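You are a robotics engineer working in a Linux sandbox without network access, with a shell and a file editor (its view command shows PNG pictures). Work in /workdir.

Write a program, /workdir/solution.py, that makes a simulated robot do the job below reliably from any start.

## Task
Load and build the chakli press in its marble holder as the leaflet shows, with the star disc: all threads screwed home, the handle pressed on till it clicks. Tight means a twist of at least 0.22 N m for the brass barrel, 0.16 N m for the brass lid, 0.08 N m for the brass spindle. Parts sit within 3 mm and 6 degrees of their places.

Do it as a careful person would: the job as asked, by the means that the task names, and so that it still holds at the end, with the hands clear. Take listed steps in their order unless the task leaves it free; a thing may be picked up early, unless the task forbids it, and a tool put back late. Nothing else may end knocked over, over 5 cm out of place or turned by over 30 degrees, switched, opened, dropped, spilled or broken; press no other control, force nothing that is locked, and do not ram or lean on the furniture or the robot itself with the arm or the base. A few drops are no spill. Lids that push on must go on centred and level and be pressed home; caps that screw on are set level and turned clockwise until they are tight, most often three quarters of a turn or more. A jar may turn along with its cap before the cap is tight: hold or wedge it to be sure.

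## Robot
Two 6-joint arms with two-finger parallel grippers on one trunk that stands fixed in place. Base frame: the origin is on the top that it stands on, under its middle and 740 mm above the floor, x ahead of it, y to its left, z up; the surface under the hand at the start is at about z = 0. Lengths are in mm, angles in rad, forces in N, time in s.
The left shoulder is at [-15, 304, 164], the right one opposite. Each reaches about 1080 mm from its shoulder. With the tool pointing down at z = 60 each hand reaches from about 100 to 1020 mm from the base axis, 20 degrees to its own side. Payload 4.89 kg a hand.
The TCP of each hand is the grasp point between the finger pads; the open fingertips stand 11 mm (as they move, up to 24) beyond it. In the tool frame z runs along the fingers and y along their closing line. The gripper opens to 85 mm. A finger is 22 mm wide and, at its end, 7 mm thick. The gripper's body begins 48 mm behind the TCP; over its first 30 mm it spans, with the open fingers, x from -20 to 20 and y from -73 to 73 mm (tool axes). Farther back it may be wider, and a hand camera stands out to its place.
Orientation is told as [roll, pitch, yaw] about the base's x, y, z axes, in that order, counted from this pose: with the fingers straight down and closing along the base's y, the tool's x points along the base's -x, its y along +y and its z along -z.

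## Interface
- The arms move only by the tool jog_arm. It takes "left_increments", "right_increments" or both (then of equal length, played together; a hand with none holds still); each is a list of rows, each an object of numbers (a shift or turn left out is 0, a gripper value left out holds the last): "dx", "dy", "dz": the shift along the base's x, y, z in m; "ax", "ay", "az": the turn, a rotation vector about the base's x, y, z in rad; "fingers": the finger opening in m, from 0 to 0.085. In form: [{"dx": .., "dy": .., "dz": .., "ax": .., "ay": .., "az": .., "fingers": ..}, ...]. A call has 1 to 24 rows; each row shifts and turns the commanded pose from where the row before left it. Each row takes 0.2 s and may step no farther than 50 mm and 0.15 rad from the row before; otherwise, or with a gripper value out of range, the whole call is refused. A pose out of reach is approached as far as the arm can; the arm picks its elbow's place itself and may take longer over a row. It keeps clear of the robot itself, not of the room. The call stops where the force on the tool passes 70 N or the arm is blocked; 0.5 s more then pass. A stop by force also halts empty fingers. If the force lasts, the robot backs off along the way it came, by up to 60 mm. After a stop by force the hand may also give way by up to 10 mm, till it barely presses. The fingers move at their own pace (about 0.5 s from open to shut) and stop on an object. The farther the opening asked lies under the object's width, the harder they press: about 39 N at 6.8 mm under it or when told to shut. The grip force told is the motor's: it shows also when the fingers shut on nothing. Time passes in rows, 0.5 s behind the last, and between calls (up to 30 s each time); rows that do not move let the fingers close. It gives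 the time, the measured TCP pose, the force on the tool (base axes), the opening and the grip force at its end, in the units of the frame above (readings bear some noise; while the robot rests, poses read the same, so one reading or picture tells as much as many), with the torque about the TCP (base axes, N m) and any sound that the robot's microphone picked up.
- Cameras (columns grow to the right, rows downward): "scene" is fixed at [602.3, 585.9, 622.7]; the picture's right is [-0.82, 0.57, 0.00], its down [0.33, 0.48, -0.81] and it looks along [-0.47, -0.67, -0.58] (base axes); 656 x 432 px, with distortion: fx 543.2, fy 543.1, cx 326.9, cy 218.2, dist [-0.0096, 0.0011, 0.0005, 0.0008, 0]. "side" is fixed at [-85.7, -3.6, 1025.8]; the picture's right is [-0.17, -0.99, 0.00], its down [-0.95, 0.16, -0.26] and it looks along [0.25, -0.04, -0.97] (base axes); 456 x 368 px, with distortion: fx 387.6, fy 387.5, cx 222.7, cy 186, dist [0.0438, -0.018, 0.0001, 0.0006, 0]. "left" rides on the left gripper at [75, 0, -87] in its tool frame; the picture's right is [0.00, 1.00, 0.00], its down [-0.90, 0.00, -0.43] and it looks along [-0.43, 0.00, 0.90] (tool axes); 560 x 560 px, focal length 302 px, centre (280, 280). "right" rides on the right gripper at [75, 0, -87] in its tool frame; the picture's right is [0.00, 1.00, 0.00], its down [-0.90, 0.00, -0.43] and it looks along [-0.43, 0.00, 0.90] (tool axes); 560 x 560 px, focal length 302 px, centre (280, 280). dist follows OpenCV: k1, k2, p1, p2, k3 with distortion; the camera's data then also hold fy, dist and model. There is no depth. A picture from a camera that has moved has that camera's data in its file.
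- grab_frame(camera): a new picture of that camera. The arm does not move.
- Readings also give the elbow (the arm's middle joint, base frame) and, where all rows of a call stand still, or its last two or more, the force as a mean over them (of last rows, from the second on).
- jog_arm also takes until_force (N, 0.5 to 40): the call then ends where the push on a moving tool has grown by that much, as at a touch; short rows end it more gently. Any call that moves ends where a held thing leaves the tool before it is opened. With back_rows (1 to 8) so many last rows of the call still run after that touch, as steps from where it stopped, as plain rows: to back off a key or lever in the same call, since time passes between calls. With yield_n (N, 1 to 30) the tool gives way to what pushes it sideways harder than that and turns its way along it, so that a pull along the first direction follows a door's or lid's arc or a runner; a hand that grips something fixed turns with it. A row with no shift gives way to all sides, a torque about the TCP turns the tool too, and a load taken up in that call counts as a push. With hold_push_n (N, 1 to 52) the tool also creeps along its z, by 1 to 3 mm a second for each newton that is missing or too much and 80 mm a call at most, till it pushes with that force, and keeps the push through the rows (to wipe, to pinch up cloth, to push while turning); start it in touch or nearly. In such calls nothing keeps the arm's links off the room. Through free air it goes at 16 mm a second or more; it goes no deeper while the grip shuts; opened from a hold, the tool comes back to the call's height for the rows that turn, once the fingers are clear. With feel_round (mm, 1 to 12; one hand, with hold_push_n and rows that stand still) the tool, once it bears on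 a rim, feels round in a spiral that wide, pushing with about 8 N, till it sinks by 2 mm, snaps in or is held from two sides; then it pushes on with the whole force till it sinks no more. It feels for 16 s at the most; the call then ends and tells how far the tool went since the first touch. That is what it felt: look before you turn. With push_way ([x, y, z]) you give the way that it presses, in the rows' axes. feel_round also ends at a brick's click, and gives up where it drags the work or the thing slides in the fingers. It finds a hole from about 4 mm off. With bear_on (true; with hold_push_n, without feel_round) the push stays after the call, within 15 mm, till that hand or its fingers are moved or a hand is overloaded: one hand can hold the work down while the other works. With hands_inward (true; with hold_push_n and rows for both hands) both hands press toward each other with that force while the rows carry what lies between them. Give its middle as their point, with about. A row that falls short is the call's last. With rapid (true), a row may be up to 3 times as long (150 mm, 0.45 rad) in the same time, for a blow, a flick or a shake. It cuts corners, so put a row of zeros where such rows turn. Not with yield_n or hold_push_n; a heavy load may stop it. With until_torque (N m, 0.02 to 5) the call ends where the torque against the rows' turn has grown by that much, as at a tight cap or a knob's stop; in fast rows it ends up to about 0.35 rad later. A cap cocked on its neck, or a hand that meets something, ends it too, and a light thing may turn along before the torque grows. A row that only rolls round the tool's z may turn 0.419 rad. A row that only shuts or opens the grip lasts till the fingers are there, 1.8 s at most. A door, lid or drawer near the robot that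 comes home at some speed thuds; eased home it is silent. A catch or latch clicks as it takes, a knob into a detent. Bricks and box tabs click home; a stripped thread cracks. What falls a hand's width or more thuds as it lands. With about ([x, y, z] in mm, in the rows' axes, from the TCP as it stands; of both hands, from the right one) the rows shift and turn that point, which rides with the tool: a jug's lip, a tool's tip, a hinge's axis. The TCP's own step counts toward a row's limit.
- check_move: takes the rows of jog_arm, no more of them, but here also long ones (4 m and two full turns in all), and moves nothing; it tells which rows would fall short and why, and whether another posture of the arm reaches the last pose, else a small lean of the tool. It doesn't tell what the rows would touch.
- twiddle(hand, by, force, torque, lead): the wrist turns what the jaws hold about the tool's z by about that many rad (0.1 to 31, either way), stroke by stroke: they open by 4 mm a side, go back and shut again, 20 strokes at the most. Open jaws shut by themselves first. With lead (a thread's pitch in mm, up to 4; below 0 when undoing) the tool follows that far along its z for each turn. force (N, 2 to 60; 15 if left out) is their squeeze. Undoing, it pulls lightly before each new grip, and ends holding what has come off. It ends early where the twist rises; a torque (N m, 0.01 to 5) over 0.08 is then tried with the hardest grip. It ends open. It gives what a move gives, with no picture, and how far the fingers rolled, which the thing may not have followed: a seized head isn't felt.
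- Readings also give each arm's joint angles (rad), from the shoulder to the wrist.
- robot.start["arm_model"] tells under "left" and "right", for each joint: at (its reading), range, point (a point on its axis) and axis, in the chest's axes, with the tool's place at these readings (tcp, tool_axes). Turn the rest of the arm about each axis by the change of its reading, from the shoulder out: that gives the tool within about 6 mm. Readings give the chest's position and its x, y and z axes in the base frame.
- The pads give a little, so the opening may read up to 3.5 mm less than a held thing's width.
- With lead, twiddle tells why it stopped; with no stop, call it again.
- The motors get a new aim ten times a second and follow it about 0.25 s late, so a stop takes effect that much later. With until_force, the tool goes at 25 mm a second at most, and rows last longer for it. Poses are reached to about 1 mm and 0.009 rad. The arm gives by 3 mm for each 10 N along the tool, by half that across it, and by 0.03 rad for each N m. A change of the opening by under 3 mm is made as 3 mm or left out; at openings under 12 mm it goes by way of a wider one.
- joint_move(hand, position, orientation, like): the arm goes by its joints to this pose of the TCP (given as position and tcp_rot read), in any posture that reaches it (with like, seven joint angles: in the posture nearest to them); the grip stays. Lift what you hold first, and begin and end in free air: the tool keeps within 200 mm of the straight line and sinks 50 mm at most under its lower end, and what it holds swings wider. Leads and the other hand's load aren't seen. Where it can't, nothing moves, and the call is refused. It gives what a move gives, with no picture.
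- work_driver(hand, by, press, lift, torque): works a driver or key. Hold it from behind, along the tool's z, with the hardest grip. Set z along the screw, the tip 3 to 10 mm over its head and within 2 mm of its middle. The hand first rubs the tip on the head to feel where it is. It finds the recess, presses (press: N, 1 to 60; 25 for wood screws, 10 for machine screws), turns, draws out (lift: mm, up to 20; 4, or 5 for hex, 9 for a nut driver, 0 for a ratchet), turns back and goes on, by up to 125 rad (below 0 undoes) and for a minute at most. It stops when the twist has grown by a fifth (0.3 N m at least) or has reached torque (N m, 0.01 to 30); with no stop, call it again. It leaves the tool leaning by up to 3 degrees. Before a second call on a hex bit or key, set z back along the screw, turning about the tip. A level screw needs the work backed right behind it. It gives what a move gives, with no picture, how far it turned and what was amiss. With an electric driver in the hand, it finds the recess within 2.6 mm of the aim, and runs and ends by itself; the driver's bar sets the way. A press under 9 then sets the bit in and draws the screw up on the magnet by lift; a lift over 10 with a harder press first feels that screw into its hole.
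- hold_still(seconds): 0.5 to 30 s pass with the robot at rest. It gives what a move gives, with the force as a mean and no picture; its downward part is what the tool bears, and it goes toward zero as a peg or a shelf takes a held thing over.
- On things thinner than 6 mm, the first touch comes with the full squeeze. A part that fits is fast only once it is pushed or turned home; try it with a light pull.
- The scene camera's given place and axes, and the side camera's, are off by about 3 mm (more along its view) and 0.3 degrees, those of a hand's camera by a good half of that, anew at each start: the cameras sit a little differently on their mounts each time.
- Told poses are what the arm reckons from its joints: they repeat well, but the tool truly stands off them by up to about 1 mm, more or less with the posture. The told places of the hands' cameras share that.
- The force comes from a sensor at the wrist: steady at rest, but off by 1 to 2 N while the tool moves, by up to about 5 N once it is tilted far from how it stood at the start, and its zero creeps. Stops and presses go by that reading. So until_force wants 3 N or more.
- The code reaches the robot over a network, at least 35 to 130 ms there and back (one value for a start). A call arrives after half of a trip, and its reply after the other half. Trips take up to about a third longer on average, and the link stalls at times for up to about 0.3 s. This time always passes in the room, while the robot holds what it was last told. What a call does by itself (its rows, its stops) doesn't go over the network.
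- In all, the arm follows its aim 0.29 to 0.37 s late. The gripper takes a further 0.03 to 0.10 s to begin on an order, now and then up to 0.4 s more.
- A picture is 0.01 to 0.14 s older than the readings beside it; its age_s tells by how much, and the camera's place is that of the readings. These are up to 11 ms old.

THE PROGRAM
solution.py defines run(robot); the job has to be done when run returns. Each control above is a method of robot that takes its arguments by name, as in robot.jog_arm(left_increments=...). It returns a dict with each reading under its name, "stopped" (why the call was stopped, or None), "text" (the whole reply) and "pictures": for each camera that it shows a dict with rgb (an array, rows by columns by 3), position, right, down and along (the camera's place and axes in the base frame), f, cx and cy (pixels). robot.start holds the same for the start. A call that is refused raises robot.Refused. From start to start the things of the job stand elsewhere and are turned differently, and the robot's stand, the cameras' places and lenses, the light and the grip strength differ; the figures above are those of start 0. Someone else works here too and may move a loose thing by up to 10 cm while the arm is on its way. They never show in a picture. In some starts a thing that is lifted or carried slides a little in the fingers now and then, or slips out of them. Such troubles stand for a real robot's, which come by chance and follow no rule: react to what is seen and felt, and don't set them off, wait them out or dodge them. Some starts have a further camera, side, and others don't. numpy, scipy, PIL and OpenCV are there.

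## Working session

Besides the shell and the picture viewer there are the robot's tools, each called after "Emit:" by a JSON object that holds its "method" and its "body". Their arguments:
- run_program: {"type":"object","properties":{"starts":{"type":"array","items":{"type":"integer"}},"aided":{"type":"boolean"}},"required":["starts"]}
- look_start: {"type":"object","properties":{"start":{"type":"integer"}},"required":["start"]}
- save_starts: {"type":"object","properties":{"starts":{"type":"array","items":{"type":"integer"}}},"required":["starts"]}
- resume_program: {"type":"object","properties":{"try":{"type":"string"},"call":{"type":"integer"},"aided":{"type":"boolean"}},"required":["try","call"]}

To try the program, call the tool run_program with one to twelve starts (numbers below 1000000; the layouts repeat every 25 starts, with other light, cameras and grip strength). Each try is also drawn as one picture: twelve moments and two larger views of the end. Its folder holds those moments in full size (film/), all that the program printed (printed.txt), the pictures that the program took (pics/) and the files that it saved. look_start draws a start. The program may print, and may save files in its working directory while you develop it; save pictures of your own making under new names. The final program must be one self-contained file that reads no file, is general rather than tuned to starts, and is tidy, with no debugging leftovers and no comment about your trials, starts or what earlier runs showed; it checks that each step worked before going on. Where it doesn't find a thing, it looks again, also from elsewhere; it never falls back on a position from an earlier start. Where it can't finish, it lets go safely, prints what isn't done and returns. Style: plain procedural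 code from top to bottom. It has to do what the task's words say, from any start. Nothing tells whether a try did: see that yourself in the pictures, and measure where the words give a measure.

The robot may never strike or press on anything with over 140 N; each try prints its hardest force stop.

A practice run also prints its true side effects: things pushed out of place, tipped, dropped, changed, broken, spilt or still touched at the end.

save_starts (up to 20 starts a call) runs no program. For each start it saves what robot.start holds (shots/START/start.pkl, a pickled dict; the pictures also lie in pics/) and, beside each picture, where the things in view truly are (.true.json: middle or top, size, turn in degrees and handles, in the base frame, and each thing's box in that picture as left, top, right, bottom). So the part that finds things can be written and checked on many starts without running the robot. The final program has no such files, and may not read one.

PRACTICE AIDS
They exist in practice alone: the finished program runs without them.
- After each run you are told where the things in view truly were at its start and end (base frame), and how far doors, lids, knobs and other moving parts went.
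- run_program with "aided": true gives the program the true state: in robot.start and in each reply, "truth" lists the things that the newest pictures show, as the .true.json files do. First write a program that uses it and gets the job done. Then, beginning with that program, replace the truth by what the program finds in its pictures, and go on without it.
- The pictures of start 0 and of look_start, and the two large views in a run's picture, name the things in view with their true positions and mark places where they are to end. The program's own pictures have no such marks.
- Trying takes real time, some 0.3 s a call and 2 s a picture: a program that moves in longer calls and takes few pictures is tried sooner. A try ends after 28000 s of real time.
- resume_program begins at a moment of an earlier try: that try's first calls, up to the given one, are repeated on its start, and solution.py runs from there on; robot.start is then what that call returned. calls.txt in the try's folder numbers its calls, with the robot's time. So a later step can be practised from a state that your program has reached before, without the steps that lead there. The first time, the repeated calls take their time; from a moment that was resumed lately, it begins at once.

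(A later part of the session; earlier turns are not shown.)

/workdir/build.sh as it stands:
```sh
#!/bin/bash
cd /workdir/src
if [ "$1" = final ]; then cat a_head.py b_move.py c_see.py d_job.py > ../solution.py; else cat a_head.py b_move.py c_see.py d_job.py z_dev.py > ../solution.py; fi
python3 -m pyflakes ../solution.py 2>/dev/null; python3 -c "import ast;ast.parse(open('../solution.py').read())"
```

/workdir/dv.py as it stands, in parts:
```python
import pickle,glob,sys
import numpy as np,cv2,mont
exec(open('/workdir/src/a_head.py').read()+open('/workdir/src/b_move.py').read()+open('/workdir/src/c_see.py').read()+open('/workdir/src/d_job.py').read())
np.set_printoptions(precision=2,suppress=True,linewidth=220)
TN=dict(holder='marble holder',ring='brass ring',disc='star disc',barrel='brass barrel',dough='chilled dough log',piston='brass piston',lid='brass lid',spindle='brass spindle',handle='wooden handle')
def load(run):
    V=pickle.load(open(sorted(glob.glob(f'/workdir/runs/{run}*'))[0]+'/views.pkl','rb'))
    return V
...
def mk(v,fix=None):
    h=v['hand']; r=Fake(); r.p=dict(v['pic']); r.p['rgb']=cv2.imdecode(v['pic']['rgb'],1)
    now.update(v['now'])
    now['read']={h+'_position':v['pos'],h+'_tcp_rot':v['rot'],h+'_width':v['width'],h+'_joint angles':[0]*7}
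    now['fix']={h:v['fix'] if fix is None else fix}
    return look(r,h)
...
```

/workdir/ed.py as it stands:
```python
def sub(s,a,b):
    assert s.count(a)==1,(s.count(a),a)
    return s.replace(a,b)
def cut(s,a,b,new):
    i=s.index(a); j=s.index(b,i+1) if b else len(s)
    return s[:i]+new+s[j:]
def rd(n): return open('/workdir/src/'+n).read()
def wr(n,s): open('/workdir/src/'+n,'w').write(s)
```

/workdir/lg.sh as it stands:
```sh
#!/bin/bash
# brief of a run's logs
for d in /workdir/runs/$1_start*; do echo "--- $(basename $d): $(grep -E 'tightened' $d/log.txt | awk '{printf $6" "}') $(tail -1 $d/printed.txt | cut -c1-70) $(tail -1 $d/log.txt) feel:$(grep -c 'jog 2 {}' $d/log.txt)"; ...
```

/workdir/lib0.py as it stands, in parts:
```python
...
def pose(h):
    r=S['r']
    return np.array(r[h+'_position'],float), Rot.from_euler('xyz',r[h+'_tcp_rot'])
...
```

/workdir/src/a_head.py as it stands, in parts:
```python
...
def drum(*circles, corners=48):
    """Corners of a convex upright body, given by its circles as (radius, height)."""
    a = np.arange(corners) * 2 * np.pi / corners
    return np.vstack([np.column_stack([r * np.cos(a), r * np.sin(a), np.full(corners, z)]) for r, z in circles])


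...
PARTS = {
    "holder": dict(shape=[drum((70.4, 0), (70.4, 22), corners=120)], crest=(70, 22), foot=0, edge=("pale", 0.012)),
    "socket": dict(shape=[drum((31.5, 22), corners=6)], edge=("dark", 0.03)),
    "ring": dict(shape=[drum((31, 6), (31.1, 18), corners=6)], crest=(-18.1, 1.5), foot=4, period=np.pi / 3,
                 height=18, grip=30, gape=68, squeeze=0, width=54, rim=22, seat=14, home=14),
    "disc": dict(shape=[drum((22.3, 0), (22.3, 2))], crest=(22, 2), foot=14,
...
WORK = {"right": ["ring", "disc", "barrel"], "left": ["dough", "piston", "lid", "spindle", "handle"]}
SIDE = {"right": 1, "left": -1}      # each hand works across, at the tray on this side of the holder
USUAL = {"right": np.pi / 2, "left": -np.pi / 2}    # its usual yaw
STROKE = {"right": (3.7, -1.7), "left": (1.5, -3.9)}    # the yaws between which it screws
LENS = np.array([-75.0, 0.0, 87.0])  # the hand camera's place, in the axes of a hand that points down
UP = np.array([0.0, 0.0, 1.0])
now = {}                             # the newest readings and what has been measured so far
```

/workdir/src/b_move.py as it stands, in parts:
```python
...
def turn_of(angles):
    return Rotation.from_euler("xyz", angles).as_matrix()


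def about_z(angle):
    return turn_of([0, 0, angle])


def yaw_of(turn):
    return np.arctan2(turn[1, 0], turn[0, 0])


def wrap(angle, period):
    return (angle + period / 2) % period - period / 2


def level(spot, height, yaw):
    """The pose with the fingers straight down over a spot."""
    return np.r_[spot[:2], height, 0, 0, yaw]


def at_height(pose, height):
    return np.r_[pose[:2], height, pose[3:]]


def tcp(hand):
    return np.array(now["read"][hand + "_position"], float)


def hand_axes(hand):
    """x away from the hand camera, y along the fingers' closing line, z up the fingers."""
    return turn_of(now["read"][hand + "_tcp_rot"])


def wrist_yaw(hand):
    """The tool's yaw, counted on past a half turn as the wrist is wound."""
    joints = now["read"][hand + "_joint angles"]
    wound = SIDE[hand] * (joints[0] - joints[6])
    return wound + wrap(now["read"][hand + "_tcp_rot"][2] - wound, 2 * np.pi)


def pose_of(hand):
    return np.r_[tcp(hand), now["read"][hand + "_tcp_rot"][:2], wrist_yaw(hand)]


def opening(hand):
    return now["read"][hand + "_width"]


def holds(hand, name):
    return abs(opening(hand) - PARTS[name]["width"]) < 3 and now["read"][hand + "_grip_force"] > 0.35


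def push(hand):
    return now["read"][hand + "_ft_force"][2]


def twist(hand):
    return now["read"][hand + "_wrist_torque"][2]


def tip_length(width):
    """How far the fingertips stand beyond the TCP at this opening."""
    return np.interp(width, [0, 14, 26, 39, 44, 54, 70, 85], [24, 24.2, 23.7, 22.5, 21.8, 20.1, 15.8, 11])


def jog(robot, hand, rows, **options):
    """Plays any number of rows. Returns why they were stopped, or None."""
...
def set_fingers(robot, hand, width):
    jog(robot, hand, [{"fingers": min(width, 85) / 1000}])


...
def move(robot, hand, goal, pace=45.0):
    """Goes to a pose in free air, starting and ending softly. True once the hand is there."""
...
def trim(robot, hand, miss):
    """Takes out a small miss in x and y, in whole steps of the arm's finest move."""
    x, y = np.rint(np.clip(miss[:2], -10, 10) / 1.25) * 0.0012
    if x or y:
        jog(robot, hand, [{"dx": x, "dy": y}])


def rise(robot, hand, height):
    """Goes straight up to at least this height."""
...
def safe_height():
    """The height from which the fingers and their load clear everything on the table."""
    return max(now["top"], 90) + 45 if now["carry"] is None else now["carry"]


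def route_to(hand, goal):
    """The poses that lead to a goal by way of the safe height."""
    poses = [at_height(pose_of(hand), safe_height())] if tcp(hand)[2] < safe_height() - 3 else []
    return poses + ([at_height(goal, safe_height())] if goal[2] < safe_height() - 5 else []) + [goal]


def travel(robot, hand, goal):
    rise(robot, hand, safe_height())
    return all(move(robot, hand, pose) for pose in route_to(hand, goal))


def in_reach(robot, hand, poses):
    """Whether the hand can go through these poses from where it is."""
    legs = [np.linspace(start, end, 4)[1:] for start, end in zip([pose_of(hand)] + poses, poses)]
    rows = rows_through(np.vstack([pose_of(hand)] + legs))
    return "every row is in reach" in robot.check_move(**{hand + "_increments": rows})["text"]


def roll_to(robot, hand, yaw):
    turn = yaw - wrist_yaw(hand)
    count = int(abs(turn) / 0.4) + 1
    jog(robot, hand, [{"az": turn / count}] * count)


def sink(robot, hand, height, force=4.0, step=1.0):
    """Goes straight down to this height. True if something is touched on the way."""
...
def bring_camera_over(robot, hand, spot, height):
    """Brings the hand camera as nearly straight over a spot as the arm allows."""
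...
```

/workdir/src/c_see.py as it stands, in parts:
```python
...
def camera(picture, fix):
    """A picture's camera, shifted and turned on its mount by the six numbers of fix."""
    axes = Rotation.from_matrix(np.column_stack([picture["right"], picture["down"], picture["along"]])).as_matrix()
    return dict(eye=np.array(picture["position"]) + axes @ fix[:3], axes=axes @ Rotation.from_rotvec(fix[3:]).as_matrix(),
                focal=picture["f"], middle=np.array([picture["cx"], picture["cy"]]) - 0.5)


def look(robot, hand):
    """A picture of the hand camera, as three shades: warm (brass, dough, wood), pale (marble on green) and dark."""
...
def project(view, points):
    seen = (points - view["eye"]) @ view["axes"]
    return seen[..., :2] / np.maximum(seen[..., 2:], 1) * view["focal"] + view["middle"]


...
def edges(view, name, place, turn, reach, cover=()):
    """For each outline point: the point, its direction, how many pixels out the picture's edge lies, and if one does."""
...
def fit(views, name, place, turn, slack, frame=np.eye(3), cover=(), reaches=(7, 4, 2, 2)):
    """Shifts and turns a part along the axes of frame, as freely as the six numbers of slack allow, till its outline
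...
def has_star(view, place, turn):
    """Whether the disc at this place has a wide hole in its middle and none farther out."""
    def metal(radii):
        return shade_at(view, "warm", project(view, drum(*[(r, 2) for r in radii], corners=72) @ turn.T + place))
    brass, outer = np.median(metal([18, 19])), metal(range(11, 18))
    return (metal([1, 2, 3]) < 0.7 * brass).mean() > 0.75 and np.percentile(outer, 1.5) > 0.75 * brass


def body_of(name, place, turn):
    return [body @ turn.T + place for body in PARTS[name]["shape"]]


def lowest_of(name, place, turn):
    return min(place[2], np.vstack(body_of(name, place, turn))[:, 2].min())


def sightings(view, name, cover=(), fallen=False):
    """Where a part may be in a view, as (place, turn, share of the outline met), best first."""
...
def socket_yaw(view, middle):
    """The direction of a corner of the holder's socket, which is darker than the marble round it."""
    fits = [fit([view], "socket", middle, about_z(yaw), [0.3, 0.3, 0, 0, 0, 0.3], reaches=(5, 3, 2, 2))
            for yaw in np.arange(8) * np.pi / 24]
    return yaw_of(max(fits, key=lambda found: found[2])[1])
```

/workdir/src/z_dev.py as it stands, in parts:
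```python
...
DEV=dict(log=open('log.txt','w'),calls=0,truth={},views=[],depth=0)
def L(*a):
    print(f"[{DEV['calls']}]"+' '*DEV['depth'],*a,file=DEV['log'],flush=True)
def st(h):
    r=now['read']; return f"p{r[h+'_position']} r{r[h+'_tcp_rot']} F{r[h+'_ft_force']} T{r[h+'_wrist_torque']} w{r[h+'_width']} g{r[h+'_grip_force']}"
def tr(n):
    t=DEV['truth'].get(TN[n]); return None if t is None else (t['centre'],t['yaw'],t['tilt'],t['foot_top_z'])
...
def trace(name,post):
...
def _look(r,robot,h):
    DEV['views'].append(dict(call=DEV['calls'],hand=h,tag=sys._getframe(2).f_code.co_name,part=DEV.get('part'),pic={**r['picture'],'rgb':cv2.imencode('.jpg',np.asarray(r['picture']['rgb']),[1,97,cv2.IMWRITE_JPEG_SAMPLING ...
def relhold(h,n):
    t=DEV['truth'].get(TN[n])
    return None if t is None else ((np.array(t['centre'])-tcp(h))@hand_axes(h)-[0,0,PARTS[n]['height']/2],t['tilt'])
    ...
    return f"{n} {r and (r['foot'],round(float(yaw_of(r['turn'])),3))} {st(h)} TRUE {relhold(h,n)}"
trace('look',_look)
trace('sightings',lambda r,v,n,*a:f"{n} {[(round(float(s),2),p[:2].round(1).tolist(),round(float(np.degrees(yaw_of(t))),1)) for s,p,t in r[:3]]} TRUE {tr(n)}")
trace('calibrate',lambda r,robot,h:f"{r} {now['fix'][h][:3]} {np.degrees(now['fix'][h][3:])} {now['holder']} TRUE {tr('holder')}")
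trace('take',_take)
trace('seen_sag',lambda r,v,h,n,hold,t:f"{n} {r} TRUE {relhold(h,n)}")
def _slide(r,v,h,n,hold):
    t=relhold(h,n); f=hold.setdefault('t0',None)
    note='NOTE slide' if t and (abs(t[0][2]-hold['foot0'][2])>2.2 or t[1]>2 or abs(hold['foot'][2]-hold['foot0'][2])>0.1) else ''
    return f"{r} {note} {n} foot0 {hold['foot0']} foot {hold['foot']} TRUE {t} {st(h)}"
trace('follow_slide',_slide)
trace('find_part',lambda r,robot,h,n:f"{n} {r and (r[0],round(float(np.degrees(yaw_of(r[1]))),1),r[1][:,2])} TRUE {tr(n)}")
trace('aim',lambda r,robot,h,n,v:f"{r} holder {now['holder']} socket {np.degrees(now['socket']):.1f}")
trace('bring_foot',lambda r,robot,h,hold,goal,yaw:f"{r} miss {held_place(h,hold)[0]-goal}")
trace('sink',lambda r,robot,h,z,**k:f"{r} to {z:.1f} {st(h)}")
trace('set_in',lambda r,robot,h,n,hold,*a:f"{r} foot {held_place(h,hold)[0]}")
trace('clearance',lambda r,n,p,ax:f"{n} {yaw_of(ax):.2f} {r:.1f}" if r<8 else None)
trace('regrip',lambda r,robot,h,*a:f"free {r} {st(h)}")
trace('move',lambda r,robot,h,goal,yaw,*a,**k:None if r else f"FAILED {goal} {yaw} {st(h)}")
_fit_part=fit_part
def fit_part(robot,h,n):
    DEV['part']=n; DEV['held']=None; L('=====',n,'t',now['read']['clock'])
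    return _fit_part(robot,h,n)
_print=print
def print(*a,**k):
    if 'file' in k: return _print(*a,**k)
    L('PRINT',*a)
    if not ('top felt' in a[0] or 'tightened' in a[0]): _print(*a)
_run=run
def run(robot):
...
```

```bash
cd /workdir && cat > src/d_job.py <<'E'
# ---------------------------------------------------------------- finding

def find_holder(robot, hand, cover=lambda: []):
    """Ends with the camera straight over the holder. Returns that view, or None."""
    height = safe_height()
    wider = [(np.array([x, y * SIDE[hand]]), max(height, 260)) for x, y in ((175, 0), (220, -60), (175, 80))]
    for spot, look_from in [(now["holder"], height)] + wider:
        for _ in range(4):
            bring_camera_over(robot, hand, spot, look_from)
            view = look(robot, hand)
            seen = sightings(view, "holder", cover())
            if not seen:
                break
            now["holder"] = seen[0][0] * [1, 1, 0]
            if look_from == height and np.linalg.norm(now["holder"][:2] - spot[:2]) < 6:
                return view
            spot, look_from = now["holder"], height
    return None


def calibrate(robot, hand):
    """Finds how the hand camera really sits on its mount, from views of the holder all round."""
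    for _ in range(3):
        views = [find_holder(robot, hand)]
        if views[0] is None:
            return False
        for yaw, back in ((3.1, 30), (0.0, 30), (-1.5, 0)):
            yaw *= SIDE[hand]
            travel(robot, hand, level(now["holder"] + about_z(yaw) @ [back, 0, 0], safe_height(), yaw))
            views.append(look(robot, hand))
        guess = np.r_[now["fix"][hand], now["holder"][:2], 0]
        for reach in (8, 4, 2):
            marks = []
            for view in views:
                view.update(camera(view["picture"], guess[:6]))
                middle = np.r_[guess[6:8], 0]
                built = [drum((33, 22), (28, now["top"])) + middle]
                points, normals, out, found = edges(view, "holder", middle, np.eye(3), reach, built)
                keep = found & (points[:, 2] > 21.9)
                pixels = project(view, points) + out[:, None] * normals
                marks.append((view["picture"], points[keep] - middle, pixels[keep], normals[keep]))

            def misses(x):
                return [((project(camera(picture, x[:6]), points + np.r_[x[6:8], 0]) - pixels) * normals).sum(1) + x[8]
                        for picture, points, pixels, normals in marks]

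            scale = np.array([2, 2, 4, 0.003, 0.003, 0.003, 100, 100, 0.3])
            start = np.r_[np.zeros(6), guess[6:8], 0]
            guess = least_squares(lambda x: np.concatenate(misses(x) + [(x - start) / scale]), guess,
                                  loss="cauchy", f_scale=reach / 4, x_scale=np.minimum(scale, 2)).x
        if all(len(miss) > 50 and np.median(abs(miss)) < 0.7 for miss in misses(guess)):
            now["fix"][hand], now["holder"] = guess[:6], np.r_[guess[6:8], 0]
            return True
    return False


def middle_of(name, place, turn):
    return place + turn[:, 2] * PARTS[name]["height"] / 2


def neighbours(spot):
    """The bodies of the parts that were last seen waiting, but for one at this spot."""
    return [body for name in now["to do"][1:] if name in now["seen"]
            and np.linalg.norm((now["seen"][name][0] - spot)[:2]) > 20 for body in body_of(name, *now["seen"][name])]


def close_views(robot, hand, spot, fallen):
    """Views of a spot from close by: from straight above, then from a little to the side."""
    near_press = np.linalg.norm((spot - now["holder"])[:2]) < 170
    bring_camera_over(robot, hand, spot, safe_height() if near_press else 135)
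    views = [look(robot, hand)]
    for shift in [(0, -60 * SIDE[hand]), (60 if spot[0] < 160 else -60, 0)][:2 if fallen else 1]:
        move(robot, hand, pose_of(hand) + np.r_[shift, 0, 0, 0, 0])
        views.append(look(robot, hand))
    return views


def close_fit(views, name, spot, fallen):
    """The place and turn of a part near a spot that fit all the views best, or None. It is taken to stand upright
    on the tray or the table unless the views clearly say otherwise."""
    part, cover, fits = PARTS[name], neighbours(spot), []
    swivel, reaches = 0.1 if "period" in part else 0, (10, 7, 4, 2, 2)
    for place, turn, _ in sightings(views[0], name, cover, fallen)[:3]:
        stands = turn[2, 2] > 0.9
        if stands:
            fits.append(fit(views, name, place, turn, [5, 5, 15, 0, 0, swivel], cover=cover, reaches=reaches))
        for lean in [] if not fallen else [(0.3, 0), (-0.3, 0), (0, 0.3), (0, -0.3)] if stands else [(0, 0)]:
            *pose, share = fit(views, name, place, turn_of(lean + (0,)) @ turn, [5, 5, 15, 0.2, 0.2, 0.1],
                               cover=cover, reaches=reaches + (2,))
            if pose[1][2, 2] < np.cos(0.12):
                fits.append((*pose, share - 0.02))
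    fits = [(place, turn, share) for place, turn, share in fits if share > 0.6 and -5 < lowest_of(name, place, turn) < 36
            and (name != "disc" or has_star(views[0], place, turn))]
    if not fits:
        return None
    place, turn, _ = max(fits, key=lambda found: found[2])
    if turn[2, 2] > 0.999:
        place[2] = 0 if place[2] < 1.2 else next((z for z in (4, part["foot"], 22) if -3 < place[2] - z < 4), place[2])
        place, turn, _ = fit(views[:1], name, place, turn, [3, 3, 0, 0, 0, swivel], cover=cover, reaches=(3, 2))
    return place, turn


def find_part(robot, hand, name):
    """Looks over the table, then closely at what may be the part. Returns its place and turn, or None."""
    lookouts = ((160, 190, 240), (170, 20, 300), (170, 220, 330), (100, 100, 300), (220, 130, 280))
    for count, (x, y, height) in enumerate(lookouts):
        fallen = name in now["from"] or count > 1
        bring_camera_over(robot, hand, np.array([x, y * SIDE[hand]]), max(height, safe_height()))
        overview, tried = look(robot, hand), []
        for other in set(now["to do"][1:]) & set(WORK[hand]):
            for place, turn, _ in sightings(overview, other)[:1]:
                now["seen"][other] = np.r_[place[:2], max(place[2], 4)], turn
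        for place, turn, _ in sightings(overview, name, fallen=fallen):
            spot = middle_of(name, place, turn)
            while len(tried) < 3 and all(np.linalg.norm((spot - other)[:2]) > 15 for other in tried):
                tried.append(spot)
                found = close_fit(close_views(robot, hand, spot, fallen), name, spot, fallen)
                if found:
                    spot = middle_of(name, *found)
                    if np.linalg.norm((spot - tried[-1])[:2]) <= 15:
                        return found
    return None


# ---------------------------------------------------------------- taking and carrying

def grips(hand, name, place, turn):
    """Poses that a part can be taken with, the usual ones first. A lying part is taken aslant, from over its top end."""
    part, axis, usual = PARTS[name], turn[:, 2], USUAL[hand]
    if axis[2] < 0.6 and "lying" in part:
        along, over = part["lying"]
        ends = [(place, axis), (place + part["height"] * axis, -axis)][:1 if name == "spindle" else 2]
        return [np.r_[foot + along * way + over * UP, 0, pitch, usual + wrap(np.arctan2(way[1], way[0]) - usual, 2 * np.pi)]
                for pitch in (0.96, 0.7) for foot, way in ends]
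    lean = Rotation.align_vectors([axis], [UP])[0].as_matrix()
    offs = {"ring": np.array([0, 1, -1]) * np.pi / 3, "handle": [0, 0.12, 0.24, np.pi, -np.pi]}.get(
        name, [0, 0.35, -0.35, 0.7, -0.7, 1.1, -1.1, 1.55, -1.55])
    first = usual + (wrap(yaw_of(lean.T @ turn) - usual, part["period"]) if "period" in part else 0)
    poses = []
    for yaw in first + SIDE[hand] * np.array(offs):
        roll, pitch, turned = Rotation.from_matrix(lean @ about_z(yaw)).as_euler("xyz")
        poses.append(np.r_[place + part["grip"] * axis, roll, pitch, yaw + wrap(turned - yaw, 2 * np.pi)])
    return poses


def clearance(name, pose):
    """How far the open gripper, at this pose, stays from the press, the other parts and the leaflet behind them."""
    press = drum((70, 22), *[(27, z) for z in np.linspace(22, now["top"], 12)]) + now["holder"]
    leaflet = [(290 + 0.72 * z, y, z) for y in range(-230, 231, 20) for z in range(0, 270, 15)]
    x, y, z = ((np.vstack([press, leaflet] + neighbours(pose[:3])) - pose[:3]) @ turn_of(pose[3:])).T
    gape = PARTS[name]["gape"]
    beside = np.maximum(abs(x) - np.interp(z, [0, 25, 80], [11, 20, 45]), abs(y) - gape / 2 - np.interp(z, [-5, 28], [8, 32]))
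    from_camera = np.max([abs(x - LENS[0]) - 35, abs(y) - 35, LENS[2] - 30 - z], axis=0)
    return np.minimum(np.maximum(beside, -z - tip_length(gape)), from_camera).min()


def best_pose(robot, hand, name, poses, start, blocked=()):
    """Of the poses that the hand can come down to from the start height, the first with room round it, or else
    the roomiest; yaws that were found blocked come last. None if none is in reach."""
    def drawback(pose):
        return (sum(abs(wrap(pose[5] - yaw, np.pi)) < 0.5 for yaw in blocked),
                round(40 * abs(pose[3]) - min(clearance(name, pose), 8)))
    return next((pose for pose in sorted(poses, key=drawback) if clearance(name, pose) > -15
                 and in_reach(robot, hand, route_to(hand, at_height(pose, start)) + [pose])), None)


def shut_on(robot, hand, name):
    """Grips a part; the dough with no more squeeze than it needs."""
    part = PARTS[name]
    set_fingers(robot, hand, part["squeeze"])
    for less in (0.5, 1.0) if name == "dough" else ():
        if now["read"][hand + "_grip_force"] < 0.8:
            set_fingers(robot, hand, part["squeeze"] + 7)
            set_fingers(robot, hand, part["squeeze"] - less)
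    return holds(hand, name)


def held_place(hand, hold):
    """The place and turn of a part that the hand has in this hold."""
    return tcp(hand) + hand_axes(hand) @ hold["foot"], hand_axes(hand) @ hold["turn"]


def seen_sag(view, hand, name, hold, tries):
    """How far below the given hold a view shows the part; None if it doesn't show it there."""
    place, turn = held_place(hand, hold)
    fits = [fit([view], name, place - sag * UP, turn, [0, 0.7, 3, 0, 0, 0.02], about_z(wrist_yaw(hand)), reaches=(4, 3, 2))
            for sag in tries]
    seen, _, share = max(fits, key=lambda found: found[2])
    return place[2] - seen[2] if share > 0.25 else None


def take(robot, hand, name):
    """Finds a part and grips it. Returns how it sits in the hand, or None."""
    part, blocked = PARTS[name], []
    for _ in range(5):
        rise(robot, hand, safe_height())
        set_fingers(robot, hand, part["gape"])
        found = find_part(robot, hand, name)
        if found is None:
            return None
        place, turn = found
        start = np.vstack(body_of(name, place, turn))[:, 2].max() + tip_length(part["gape"]) + 10
        grip = best_pose(robot, hand, name, grips(hand, name, place, turn), start, blocked)
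        if grip is None or not travel(robot, hand, at_height(grip, start)):
            continue
        again, _, share = fit([look(robot, hand)], name, place, turn, [3, 3, 0, 0, 0, 0.03])
        if share < 0.35 or np.linalg.norm(again - place) > 5:
            continue
        trim(robot, hand, grip[:3] - tcp(hand))
        if sink(robot, hand, grip[2], force=6, step=3) and tcp(hand)[2] > grip[2] + 4:
            blocked.append(grip[5])
            continue
        if shut_on(robot, hand, name):
            if turn[:, 2] @ hand_axes(hand)[:, 2] < 0:
                place, turn = place + part["height"] * turn[:, 2], turn * [1, -1, -1]
            upright = turn[2, 2] > 0.999
            now["from"].setdefault(name, (place, turn) if upright else (np.r_[place[:2], 4], np.eye(3)))
            hold = dict(foot=(place - tcp(hand)) @ hand_axes(hand) * [1, 0, 1], upright=upright,
                        turn=about_z(0 if name == "ring" else yaw_of(turn) - wrist_yaw(hand)) if upright else hand_axes(hand).T @ turn)
            hold["bias"] = seen_sag(look(robot, hand), hand, name, hold, [0]) if upright else 0
            if hold["bias"] is not None:
                return hold
        set_fingers(robot, hand, part["gape"])
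    return None


def follow_slide(view, hand, name, hold):
    """Brings the hold up to date if the part has slid in the fingers. False if the view doesn't show it in them."""
    sag = seen_sag(view, hand, name, hold, range(-6, 16, 3)) if holds(hand, name) else None
    if sag is not None and not -3 < sag - hold["bias"] < 2:
        hold["foot"] = hold["foot"] - (sag - hold["bias"]) * UP
    return sag is not None


def holding_pose(hold, place, yaw):
    """The pose that has the held part upright at a place."""
    x, y, z = hold["turn"][:, 2]
    angles = [np.arctan2(y, z), -np.arcsin(x), yaw]
    return np.r_[place - turn_of(angles) @ hold["foot"], angles]


def bring_foot(robot, hand, hold, place, yaw):
    """Brings the held part upright to a place in free air."""
    if not move(robot, hand, holding_pose(hold, place, yaw), pace=30):
        return False
    trim(robot, hand, place - held_place(hand, hold)[0])
    return True


def let_down(robot, hand, name, lowest, enough):
    """Lowers the TCP to the lowest height. Where the part catches before it is down far enough, the hand first
    lets the edge guide it in, and then feels round for the way."""
    def press(**how):
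        jog(robot, hand, [{}] * 8, hold_push_n=3 if name == "dough" else 7, push_way=[0, 0, -1], **how)
    sink(robot, hand, lowest, force=3.5)
    if tcp(hand)[2] > enough and holds(hand, name):
        press(yield_n=1)
    if tcp(hand)[2] > enough + 1 and holds(hand, name) and name not in ("disc", "dough"):
        press(feel_round=3)
        press(yield_n=1)


def put_back(robot, hand, name, hold):
    """Stands the held part upright where it was first taken from and lets go."""
    place, turn = now["from"][name]
    now["carry"] = max(now["top"], 90) + 25 + np.linalg.norm(hold["foot"])
    rise(robot, hand, now["carry"])
    poses = [holding_pose(hold, place, pose[5]) for pose in grips(hand, name, place, turn)]
    down = best_pose(robot, hand, name, poses, poses[0][2] + 35)
    if down is None:
        down = poses[0]
    travel(robot, hand, at_height(down, down[2] + 35))
    trim(robot, hand, down[:3] - tcp(hand))
    if name == "spindle":
        let_down(robot, hand, name, down[2] - 3, down[2] + 8)
    else:
        sink(robot, hand, down[2] - 5, force=2.5 if name == "dough" else 4)
    set_fingers(robot, hand, PARTS[name]["gape"])
    rise(robot, hand, now["carry"])


# ---------------------------------------------------------------- building

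def aim(hand, name, view):
    """The axis that the part goes onto, measured on the top part of the press; None if that isn't seen."""
    if name == "ring":
        now["socket"] = socket_yaw(view, now["holder"])
        return now["holder"][:2]
    base = {"disc": "ring", "barrel": "ring", "spindle": "lid", "handle": "lid"}.get(name, "barrel")
    start = now["holder"] + PARTS[base]["home"] * UP
    yaws = now["socket"] + np.arange(3) * np.pi / 9 if base == "ring" else [0.0]
    slack = [2, 2, 0, 0, 0, 0.3 if base == "ring" else 0]
    place, turn, share = max((fit([view], base, start, about_z(yaw), slack, reaches=(4, 2, 2)) for yaw in yaws),
                             key=lambda found: found[2])
    if share < 0.3 or np.linalg.norm(place - start) > 3:
        return None
    if base == "ring":
        now["socket"] = yaw_of(turn)
    return place[:2]


def start_thread(robot, hand, hold, weight):
    """Gives the part its first turn. True if a light pull then meets more than its weight."""
    about = [float(v) for v in (held_place(hand, hold)[0] - tcp(hand)) * [1, 1, 0]]
    rows = [{"az": -0.14}] * int((wrist_yaw(hand) - STROKE[hand][1]) / 0.14)
    jog(robot, hand, rows, hold_push_n=4, until_torque=0.08, about=about)
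    for _ in range(5):
        jog(robot, hand, [{"dz": 0.0012}, {}, {}, {}])
        if push(hand) < weight - 1.1:
            return True
    return False


def set_in(robot, hand, name, hold, axis, yaw):
    """Lets the held part down into its place. True once it is there, and a thread has caught."""
    part = PARTS[name]
    hang, tips = -hold["foot"][2], tip_length(opening(hand))
    lowest, enough = part["seat"] - 2.5 + hang, part["seat"] + 1.5 + hang
    if name in ("ring", "disc", "dough", "piston"):
        lowest = max(lowest, now["top"] + tips + 1)
        enough = max(enough, lowest + 3)
    bring_foot(robot, hand, hold, np.r_[axis, part["rim"] + 4 + max(tips - hang, 0)], yaw)
    jog(robot, hand, [{}] * 3)
    weight = push(hand)
    let_down(robot, hand, name, lowest, enough)
    felt = held_place(hand, hold)[0][:2]
    now["axis"] = axis if np.linalg.norm(felt - axis) < 1.8 else felt
    if not holds(hand, name):
        return False
    return start_thread(robot, hand, hold, weight) if "pitch" in part else tcp(hand)[2] < enough + 2.5


def carry_in(robot, hand, name, hold):
    """Carries the held part to the holder and sets it in. True if it is in."""
    for _ in range(4):
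        now["carry"] = max(max(now["top"], 30 if name == "barrel" else 90) + 20 - hold["foot"][2], 135)
        rise(robot, hand, now["carry"])
        view = find_holder(robot, hand, lambda: body_of(name, *held_place(hand, hold))) if holds(hand, name) else None
        if view is None or not follow_slide(view, hand, name, hold):
            return False
        axis, yaw = aim(hand, name, view), USUAL[hand]
        if axis is None:
            continue
        if "period" in PARTS[name]:
            yaw += wrap(now["socket"] - yaw_of(hold["turn"]) - yaw, np.pi / 3)
        if not bring_foot(robot, hand, hold, np.r_[axis, max(now["top"] + 20, tcp(hand)[2] + hold["foot"][2])], yaw):
            continue
        view = look(robot, hand)
        if name != "piston":
            follow_slide(view, hand, name, hold)
        again, _, share = fit([view], "holder", now["holder"], np.eye(3), [3, 3, 0, 0, 0, 0])
        if share > 0.3 and np.linalg.norm(again - now["holder"]) < 2.5 and set_in(robot, hand, name, hold, axis, yaw):
            return True
    return False


def regrip(robot, hand, name, foot, yaw):
    """Lets go, turns the hand back and grips the part again on its axis. Returns the twist read with free fingers."""
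    part = PARTS[name]
    set_fingers(robot, hand, part["width"] + 10)
    roll_to(robot, hand, yaw)
    move(robot, hand, level(now["axis"], foot + part["grip"], yaw))
    trim(robot, hand, now["axis"] - tcp(hand)[:2])
    jog(robot, hand, [{}] * 3)
    free = twist(hand)
    set_fingers(robot, hand, 0)
    return free


def screw_home(robot, hand, name):
    """Turns the part clockwise stroke by stroke till it stops, then tightens it. Returns the twist reached."""
    part = PARTS[name]
    wound, unwound = STROKE[hand]
    thread = (part["seat"] - part["home"]) / part["pitch"] * 2 * np.pi
    turned, reached = USUAL[hand] - wrist_yaw(hand), 0.0
    while turned < thread + 4 * np.pi and reached < 1.3 * part["tight"]:
        foot = max(part["seat"] - turned / (2 * np.pi) * part["pitch"], part["home"])
        regrip(robot, hand, name, foot, wound)
        if not holds(hand, name):
            break
        rate = 0.25 if turned < thread - 7 else 0.14
        stopped = jog(robot, hand, [{"az": -rate}] * int((wound - unwound) / rate), hold_push_n=4, until_torque=0.08)
        turned += max(wound - wrist_yaw(hand), 0.3)
        if not stopped:
            continue
        free = regrip(robot, hand, name, foot, wound - 2.1)
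        before, step = wrist_yaw(hand), 0.02
        while before - wrist_yaw(hand) < 0.6 and reached < part["twist"]:
            jog(robot, hand, [{"az": -step}, {}, {}, {}], hold_push_n=5 if name == "spindle" else 8, bear_on=True)
            gain, reached = twist(hand) - free - reached, twist(hand) - free
            step = float(np.clip((part["twist"] + 0.02 - reached) * step / max(gain, 0.01), 0.015, min(2 * step, 0.06)))
        turned += before - wrist_yaw(hand)
    return reached


def feel_top(robot, hand, expected, width=0, beyond=3):
    """Touches down on the press with the fingertips, going no farther than so much beyond the expected height.
    Returns the height where they stopped."""
    rise(robot, hand, max(now["top"], expected) + 40)
    set_fingers(robot, hand, width)
    tips = tip_length(width)
    move(robot, hand, level(now["axis"], max(now["top"], expected + 10) + tips + 4, USUAL[hand]))
    sink(robot, hand, expected - beyond + tips, force=3.5)
    return tcp(hand)[2] - tips


def press_handle(robot, hand):
    """Presses on the handle's hub with shut fingers till it clicks."""
    feel_top(robot, hand, PARTS["handle"]["seat"] + PARTS["handle"]["height"])
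    for _ in range(14):
        jog(robot, hand, [{"dz": -0.0015}])
        if now["read"].get("heard"):
            return True
        if push(hand) > 45:
            break
    return False


def make_fast(robot, hand, name):
    """Screws or presses home a part that has been set in, lets go and checks its height. Returns what is amiss, or None."""
    part = PARTS[name]
    top = part["home"] + part["height"]
    reached = screw_home(robot, hand, name) if "pitch" in part else None
    set_fingers(robot, hand, part["gape"] - 3)
    if reached is not None:
        print(f"{name}: tightened with {reached:.2f} N m")
        if reached < part["tight"]:
            return "it did not get tight"
    if name == "handle" and not press_handle(robot, hand):
        return "it did not click"
    if name != "dough":     # the dough is not to be pressed: the piston, felt for from just above, shows that it is down
        felt = feel_top(robot, hand, top, {"ring": 44, "barrel": 36}.get(name, 0), -1.5 if name == "piston" else 3.5)
        print(f"{name}: fingertips came down to {felt:.1f} mm, its top belongs at {top} mm")
        if abs(felt - top) > 2.8:
            return "it is not at its height"
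    now["top"] = max(now["top"], top)
    return None


def do_step(robot, hand, name):
    """Does one step of the leaflet, anew if the part is lost or won't go in. Returns what is amiss, or None."""
    amiss = None
    for _ in range(6):
        hold = take(robot, hand, name)
        if hold is None:
            return "it could not be found or gripped"
        placed = hold["upright"] and carry_in(robot, hand, name, hold)
        if not placed and opening(hand) > 3 and now["read"][hand + "_grip_force"] > 0.35:
            put_back(robot, hand, name, hold)
        now["carry"] = None
        amiss = make_fast(robot, hand, name) if placed else "it could not be set in its place"
        if placed and (amiss is None or name != "ring"):
            break
    return amiss


def hand_over(robot, hand):
    """Parks the other arm out of the way and brings this one in, with the right elbow clear of the wall."""
    if hand == "right":
        rise(robot, "left", 400)
        rise(robot, "right", 350)
        route = [("left", 300, 200, 560, 0.0), ("left", 79, 137, 660, -1.01), ("right", 400, -300, 350, 0.0),
                 ("right", 370, -50, 350, 0.8), ("right", 175, 75, 260, 1.57)]
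    else:
        rise(robot, "right", safe_height())
        route = [("right", 200, 75, 260, 1.57), ("right", 370, -50, 350, 1.0), ("right", 330, -250, 480, 1.0),
                 ("left", 260, 150, 450, -1.0), ("right", 220, -150, 660, 1.0), ("right", 79, -137, 660, 1.01),
                 ("left", 175, -75, 260, -1.57)]
    return all(move(robot, arm, level((x, y), z, yaw)) for arm, x, y, z, yaw in route)


def run(robot):
    to_do = WORK["right"] + WORK["left"]
    now.update({"read": robot.start, "to do": to_do, "fix": {hand: np.zeros(6) for hand in SIDE},
                "holder": np.array([175.0, 0.0, 0.0]), "top": 22, "carry": None, "seen": {}, "from": {}})
    working, amiss = None, None
    while to_do and amiss is None:
        hand = "right" if to_do[0] in WORK["right"] else "left"
        try:
            if hand != working and not hand_over(robot, hand):
                amiss = "the arm could not get to the work"
            elif hand != working and not calibrate(robot, hand):
                amiss = "the holder was not found"
            else:
                amiss = do_step(robot, hand, to_do[0])
        except robot.Refused as refusal:
            amiss = f"a move was refused ({refusal})"
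            if now["carry"] is not None:
                sink(robot, hand, 25, step=3)
                set_fingers(robot, hand, PARTS[to_do[0]]["gape"])
        working = hand
        if amiss is None:
            to_do.pop(0)
    rise(robot, working, max(now["top"], 90) + 105)
    set_fingers(robot, working, 85)
    if to_do:
        print(f"Stopped at the {to_do[0]}: {amiss}. Not done: {', '.join(to_do)}.")
    else:
        print("The press is loaded and built.")
E
cat > e5.py <<'E'
from ed import *
s=rd('b_move.py')
s=sub(s,'''    """Whether the hand can go through these poses from where it is."""
''','''    """Whether the hand can go through these poses from where it is, with the right elbow clear of the wall."""
    if hand == "right" and min(pose[1] + 200 * turn_of(pose[3:])[1, 2] for pose in poses) < -55:
        return False
''')
wr('b_move.py',s)
s=rd('z_dev.py')
s=cut(s,"trace('look',_look)","_print=print",'''trace('look',_look)
def ps(p,t): return f"{p.round(1).tolist()} yaw {np.degrees(yaw_of(t)):.1f}"+(f" axis {t[:,2]} tilt {np.degrees(np.arccos(t[2,2])):.0f}" if t[2,2]<0.9999 else '')
trace('sightings',lambda r,v,n,*a,**k:(n=='holder' or n==DEV.get('part')) and f"{n} {[(round(float(s),2),p.round(1).tolist(),int(t[2,2]<0.9)) for p,t,s in r[:3]]} TRUE {tr(n)}")
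trace('calibrate',lambda r,robot,h:f"{r} {now['fix'][h][:3]} {np.degrees(now['fix'][h][3:])} {now['holder']} TRUE {tr('holder')}")
trace('take',_take)
trace('seen_sag',lambda r,v,h,n,hold,t:r is None and f"NOTE {n} {r} TRUE {relhold(h,n)}")
def _slide(r,v,h,n,hold):
    t=relhold(h,n)
    note='NOTE slide' if t and (abs(t[0][2]-hold['foot0'][2])>2.2 or t[1]>2 or abs(hold['foot'][2]-hold['foot0'][2])>0.1) else ''
    return f"{r} {note} {n} foot0 {hold['foot0']} foot {hold['foot']} TRUE {t} {st(h)}"
trace('follow_slide',_slide)
def _found(r,robot,h,n):
    e=r and np.linalg.norm(middle_of(n,*r)-tr(n)[0])
    return f"{n} {'NOTE off' if not r or e>3.5 else ''} {r and ps(middle_of(n,*r),r[1])} TRUE {tr(n)}"
trace('find_part',_found)
trace('aim',lambda r,h,n,v:f"{r} holder {now['holder']} socket {np.degrees(now['socket']):.1f}")
trace('sink',lambda r,robot,h,z,**k:f"{r} to {z:.1f} {st(h)}")
trace('set_in',lambda r,robot,h,n,hold,ax,*a:f"{r} foot {held_place(h,hold)[0]} axis {ax} {now['axis']}")
trace('start_thread',lambda r,robot,h,hold,w:f"{r} weight {w} {st(h)}")
trace('regrip',lambda r,robot,h,*a:f"free {r} {st(h)}")
trace('best_pose',lambda r,robot,h,n,poses,*a:(r is None or r is not poses[0]) and f"{'NOTE' if r is None else ''} {r} clear {[round(clearance(n,p)) for p in poses]}")
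trace('put_back',lambda r,robot,h,n,hold:f"NOTE {n} {tr(n)}")
trace('move',lambda r,robot,h,goal,*a,**k:None if r else f"FAILED {goal} {st(h)}")
_do_step=do_step
def do_step(robot,h,n):
    DEV['part']=n; DEV['held']=None; L('=====',n,'t',now['read']['clock'])
    return _do_step(robot,h,n)
''')
s=s.replace("'top felt' in","'fingertips came' in")
s=sub(s,"now={k:v for k,v in now.items() if k!='read'}","now=copy.deepcopy({k:v for k,v in now.items() if k!='read'})").replace("import pickle,","import copy, pickle,")
wr('z_dev.py',s)
E
python3 e5.py; sed -i 's/aim \\(None/aim None/; s/|set_in False/|set_in False|start_thread False/' lg.sh; ./build.sh; cat > t9.py <<'E'
from dv import *
import time
for s in (16,17,8,20):
  V=load(f'030_start{s}')
  for n in list(TN)[1:]:
    W=[v for v in V if v['part']==n and v['tag']=='wide']
    if not W: continue
    t=W[-1]['truth'][TN[n]]; c=np.array(t['centre']); r=[]
    for v in W:
        view=mk(v); now.update({'to do':[n],'seen':{}}); S=sightings(view,n,fallen=True)
        r.append([(round(float(x[2]),2),int(np.linalg.norm((middle_of(n,*x[:2])-c)[:2]))) for x in S[:2]])
    i=max(k for k,v in enumerate(V) if v is W[-1]); C=[v for v in V[i+1:i+3] if v['tag']=='close_views' and v['part']==n]
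    f=None
    if len(C)==2:
        views=[mk(v) for v in C]; now.update({'to do':[n],'seen':{}}); t0=time.time(); f=close_fit(views,n,c,True)
        f=f and ((middle_of(n,*f)-c).round(1).tolist(),round(float(np.degrees(np.arccos(min(f[1][2,2],1))))),round(time.time()-t0,1))
    print(s,n,t['centre'],t['tilt'],r,f)
E
python3 t9.py
```

```text
16 ring [181.0, 265.0, 13.0] 0 [[(0.98, 1), (0.98, 1)], [(0.86, 3), (0.86, 3)]] ([-0.2, -0.0, -0.0], 0, 0.8)
16 disc [75.0, 220.0, 15.0] 0 [[(1.0, 1)], [(1.0, 4)]] ([-1.0, -0.6, 0.0], 0, 0.2)
16 barrel [115.0, 188.0, 26.0] 90 [[(0.87, 1), (0.56, 7)], [(0.87, 4), (0.87, 4)]] ([-1.4, -0.3, -0.3], 89, 0.9)
16 dough [172.0, -103.0, 28.0] 0 [[(0.99, 1), (0.5, 157)], [(0.97, 3), (0.49, 66)]] ([-0.7, 0.1, 0.0], 0, 0.8)
16 piston [137.0, -148.0, 21.0] 19 [[(0.97, 2), (0.9, 57)], [(0.82, 1), (0.62, 53)]] ([0.1, -0.7, 0.2], 24, 0.4)
16 lid [131.0, -195.0, 16.0] 0 [[(0.98, 0)], [(0.93, 2), (0.63, 92)]] ([0.4, -0.1, 0.0], 0, 0.3)
16 spindle [171.0, -123.0, 17.0] 98 [[(0.64, 1), (0.42, 135)], [(0.73, 2), (0.49, 137)]] ([0.0, 0.2, 0.1], 96, 1.3)
16 handle [50.0, -215.0, 13.0] 0 [[(0.98, 3), (0.98, 3)], [(0.97, 3), (0.97, 3)]] ([-0.0, -0.2, -0.0], 0, 1.0)
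17 ring [238.0, 262.0, 13.0] 0 [[(1.0, 1), (1.0, 1)], [(0.88, 1), (0.87, 1)]] ([0.9, 0.1, 0.0], 0, 0.7)
17 disc [123.0, 230.0, 15.0] 0 [[(1.0, 2)], [(1.0, 4)]] ([0.9, 0.0, 0.0], 0, 0.2)
17 barrel [229.0, 176.0, 47.0] 0 [[(0.89, 2), (0.45, 71)], [(0.83, 2), (0.79, 3)]] ([1.2, -0.1, -0.5], 0, 0.7)
17 piston [187.0, -191.0, 16.0] 0 [[(1.0, 1), (0.58, 91)], [(1.0, 2), (0.62, 89)]] ([1.4, -0.1, 0.0], 0, 0.3)
17 spindle [234.0, -135.0, 17.0] 97 [[(0.93, 1), (0.58, 30)], [(0.98, 1), (0.57, 26)]] ([1.5, -0.2, 1.2], 94, 0.7)
17 handle [114.0, -230.0, 13.0] 0 [[(0.96, 1), (0.96, 1)], [(0.91, 4), (0.91, 4)]] ([1.4, 0.1, -0.0], 0, 0.7)
8 ring [153.0, 22.0, 31.0] 0 [[], [(0.95, 0), (0.95, 0)]] ([0.4, -0.4, 0.0], 0, 0.7)
8 disc [95.0, 120.0, 9.0] 22 [[(0.45, 3)], []] None
8 barrel [178.0, 218.0, 26.0] 90 [[(0.99, 1), (0.6, 12)], [(1.0, 3), (0.99, 3)]] ([0.1, -0.9, 0.5], 91, 0.9)
8 dough [275.0, -98.0, 19.0] 90 [[(0.97, 3), (0.52, 223)], [(0.99, 1), (0.99, 1)]] ([0.2, -0.9, 3.3], 92, 0.8)
8 piston [115.0, -167.0, 16.0] 0 [[(1.0, 1), (0.5, 149)], [(0.99, 0), (0.57, 323)]] ([0.6, -0.6, 0.0], 0, 0.2)
8 lid [117.0, -267.0, 16.0] 0 [[(0.99, 2)], [(0.99, 2)]] ([0.5, -1.3, 0.0], 0, 0.3)
8 spindle [197.0, -262.0, 45.0] 0 [[(0.86, 1), (0.44, 152)], [(0.75, 0), (0.56, 160)]] ([0.7, -0.8, 0.0], 0, 0.9)
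8 handle [37.0, -230.0, 13.0] 0 [[(1.0, 1), (1.0, 1)], []] ([0.0, -1.7, -0.0], 0, 0.8)
20 ring [215.0, 230.0, 13.0] 0 [[(0.99, 0), (0.99, 0)], [(0.65, 3), (0.65, 3)]] ([-0.7, -0.2, -0.0], 0, 0.8)
20 disc [132.0, 199.0, 11.0] 16 [[(0.99, 1)], [(0.98, 8)]] ([-1.0, -1.2, 0.3], 16, 0.2)
20 barrel [183.0, 58.0, 65.0] 0 [[(0.48, 163)], [(0.83, 1), (0.52, 143)]] ([-0.8, -0.8, -0.5], 0, 1.1)
20 piston [180.0, -116.0, 12.0] 0 [[(0.99, 1), (0.66, 118)], [(1.0, 0), (0.63, 116)]] ([-0.3, -1.3, 4.0], 0, 0.3)
20 lid [185.0, -179.0, 16.0] 0 [[(1.0, 0)], [(0.95, 249), (0.93, 1)]] ([-0.5, -1.4, 5.1], 12, 0.4)
20 spindle [272.0, -280.0, 45.0] 0 [[(0.78, 1)], [(0.49, 171), (0.48, 158)]] ([-0.1, -1.0, 0.0], 0, 0.7)
20 handle [127.0, -198.0, 13.0] 0 [[(0.95, 1), (0.95, 1)], [(0.99, 2), (0.99, 2)]] ([-0.8, -0.4, 0.0], 0, 1.0)
```

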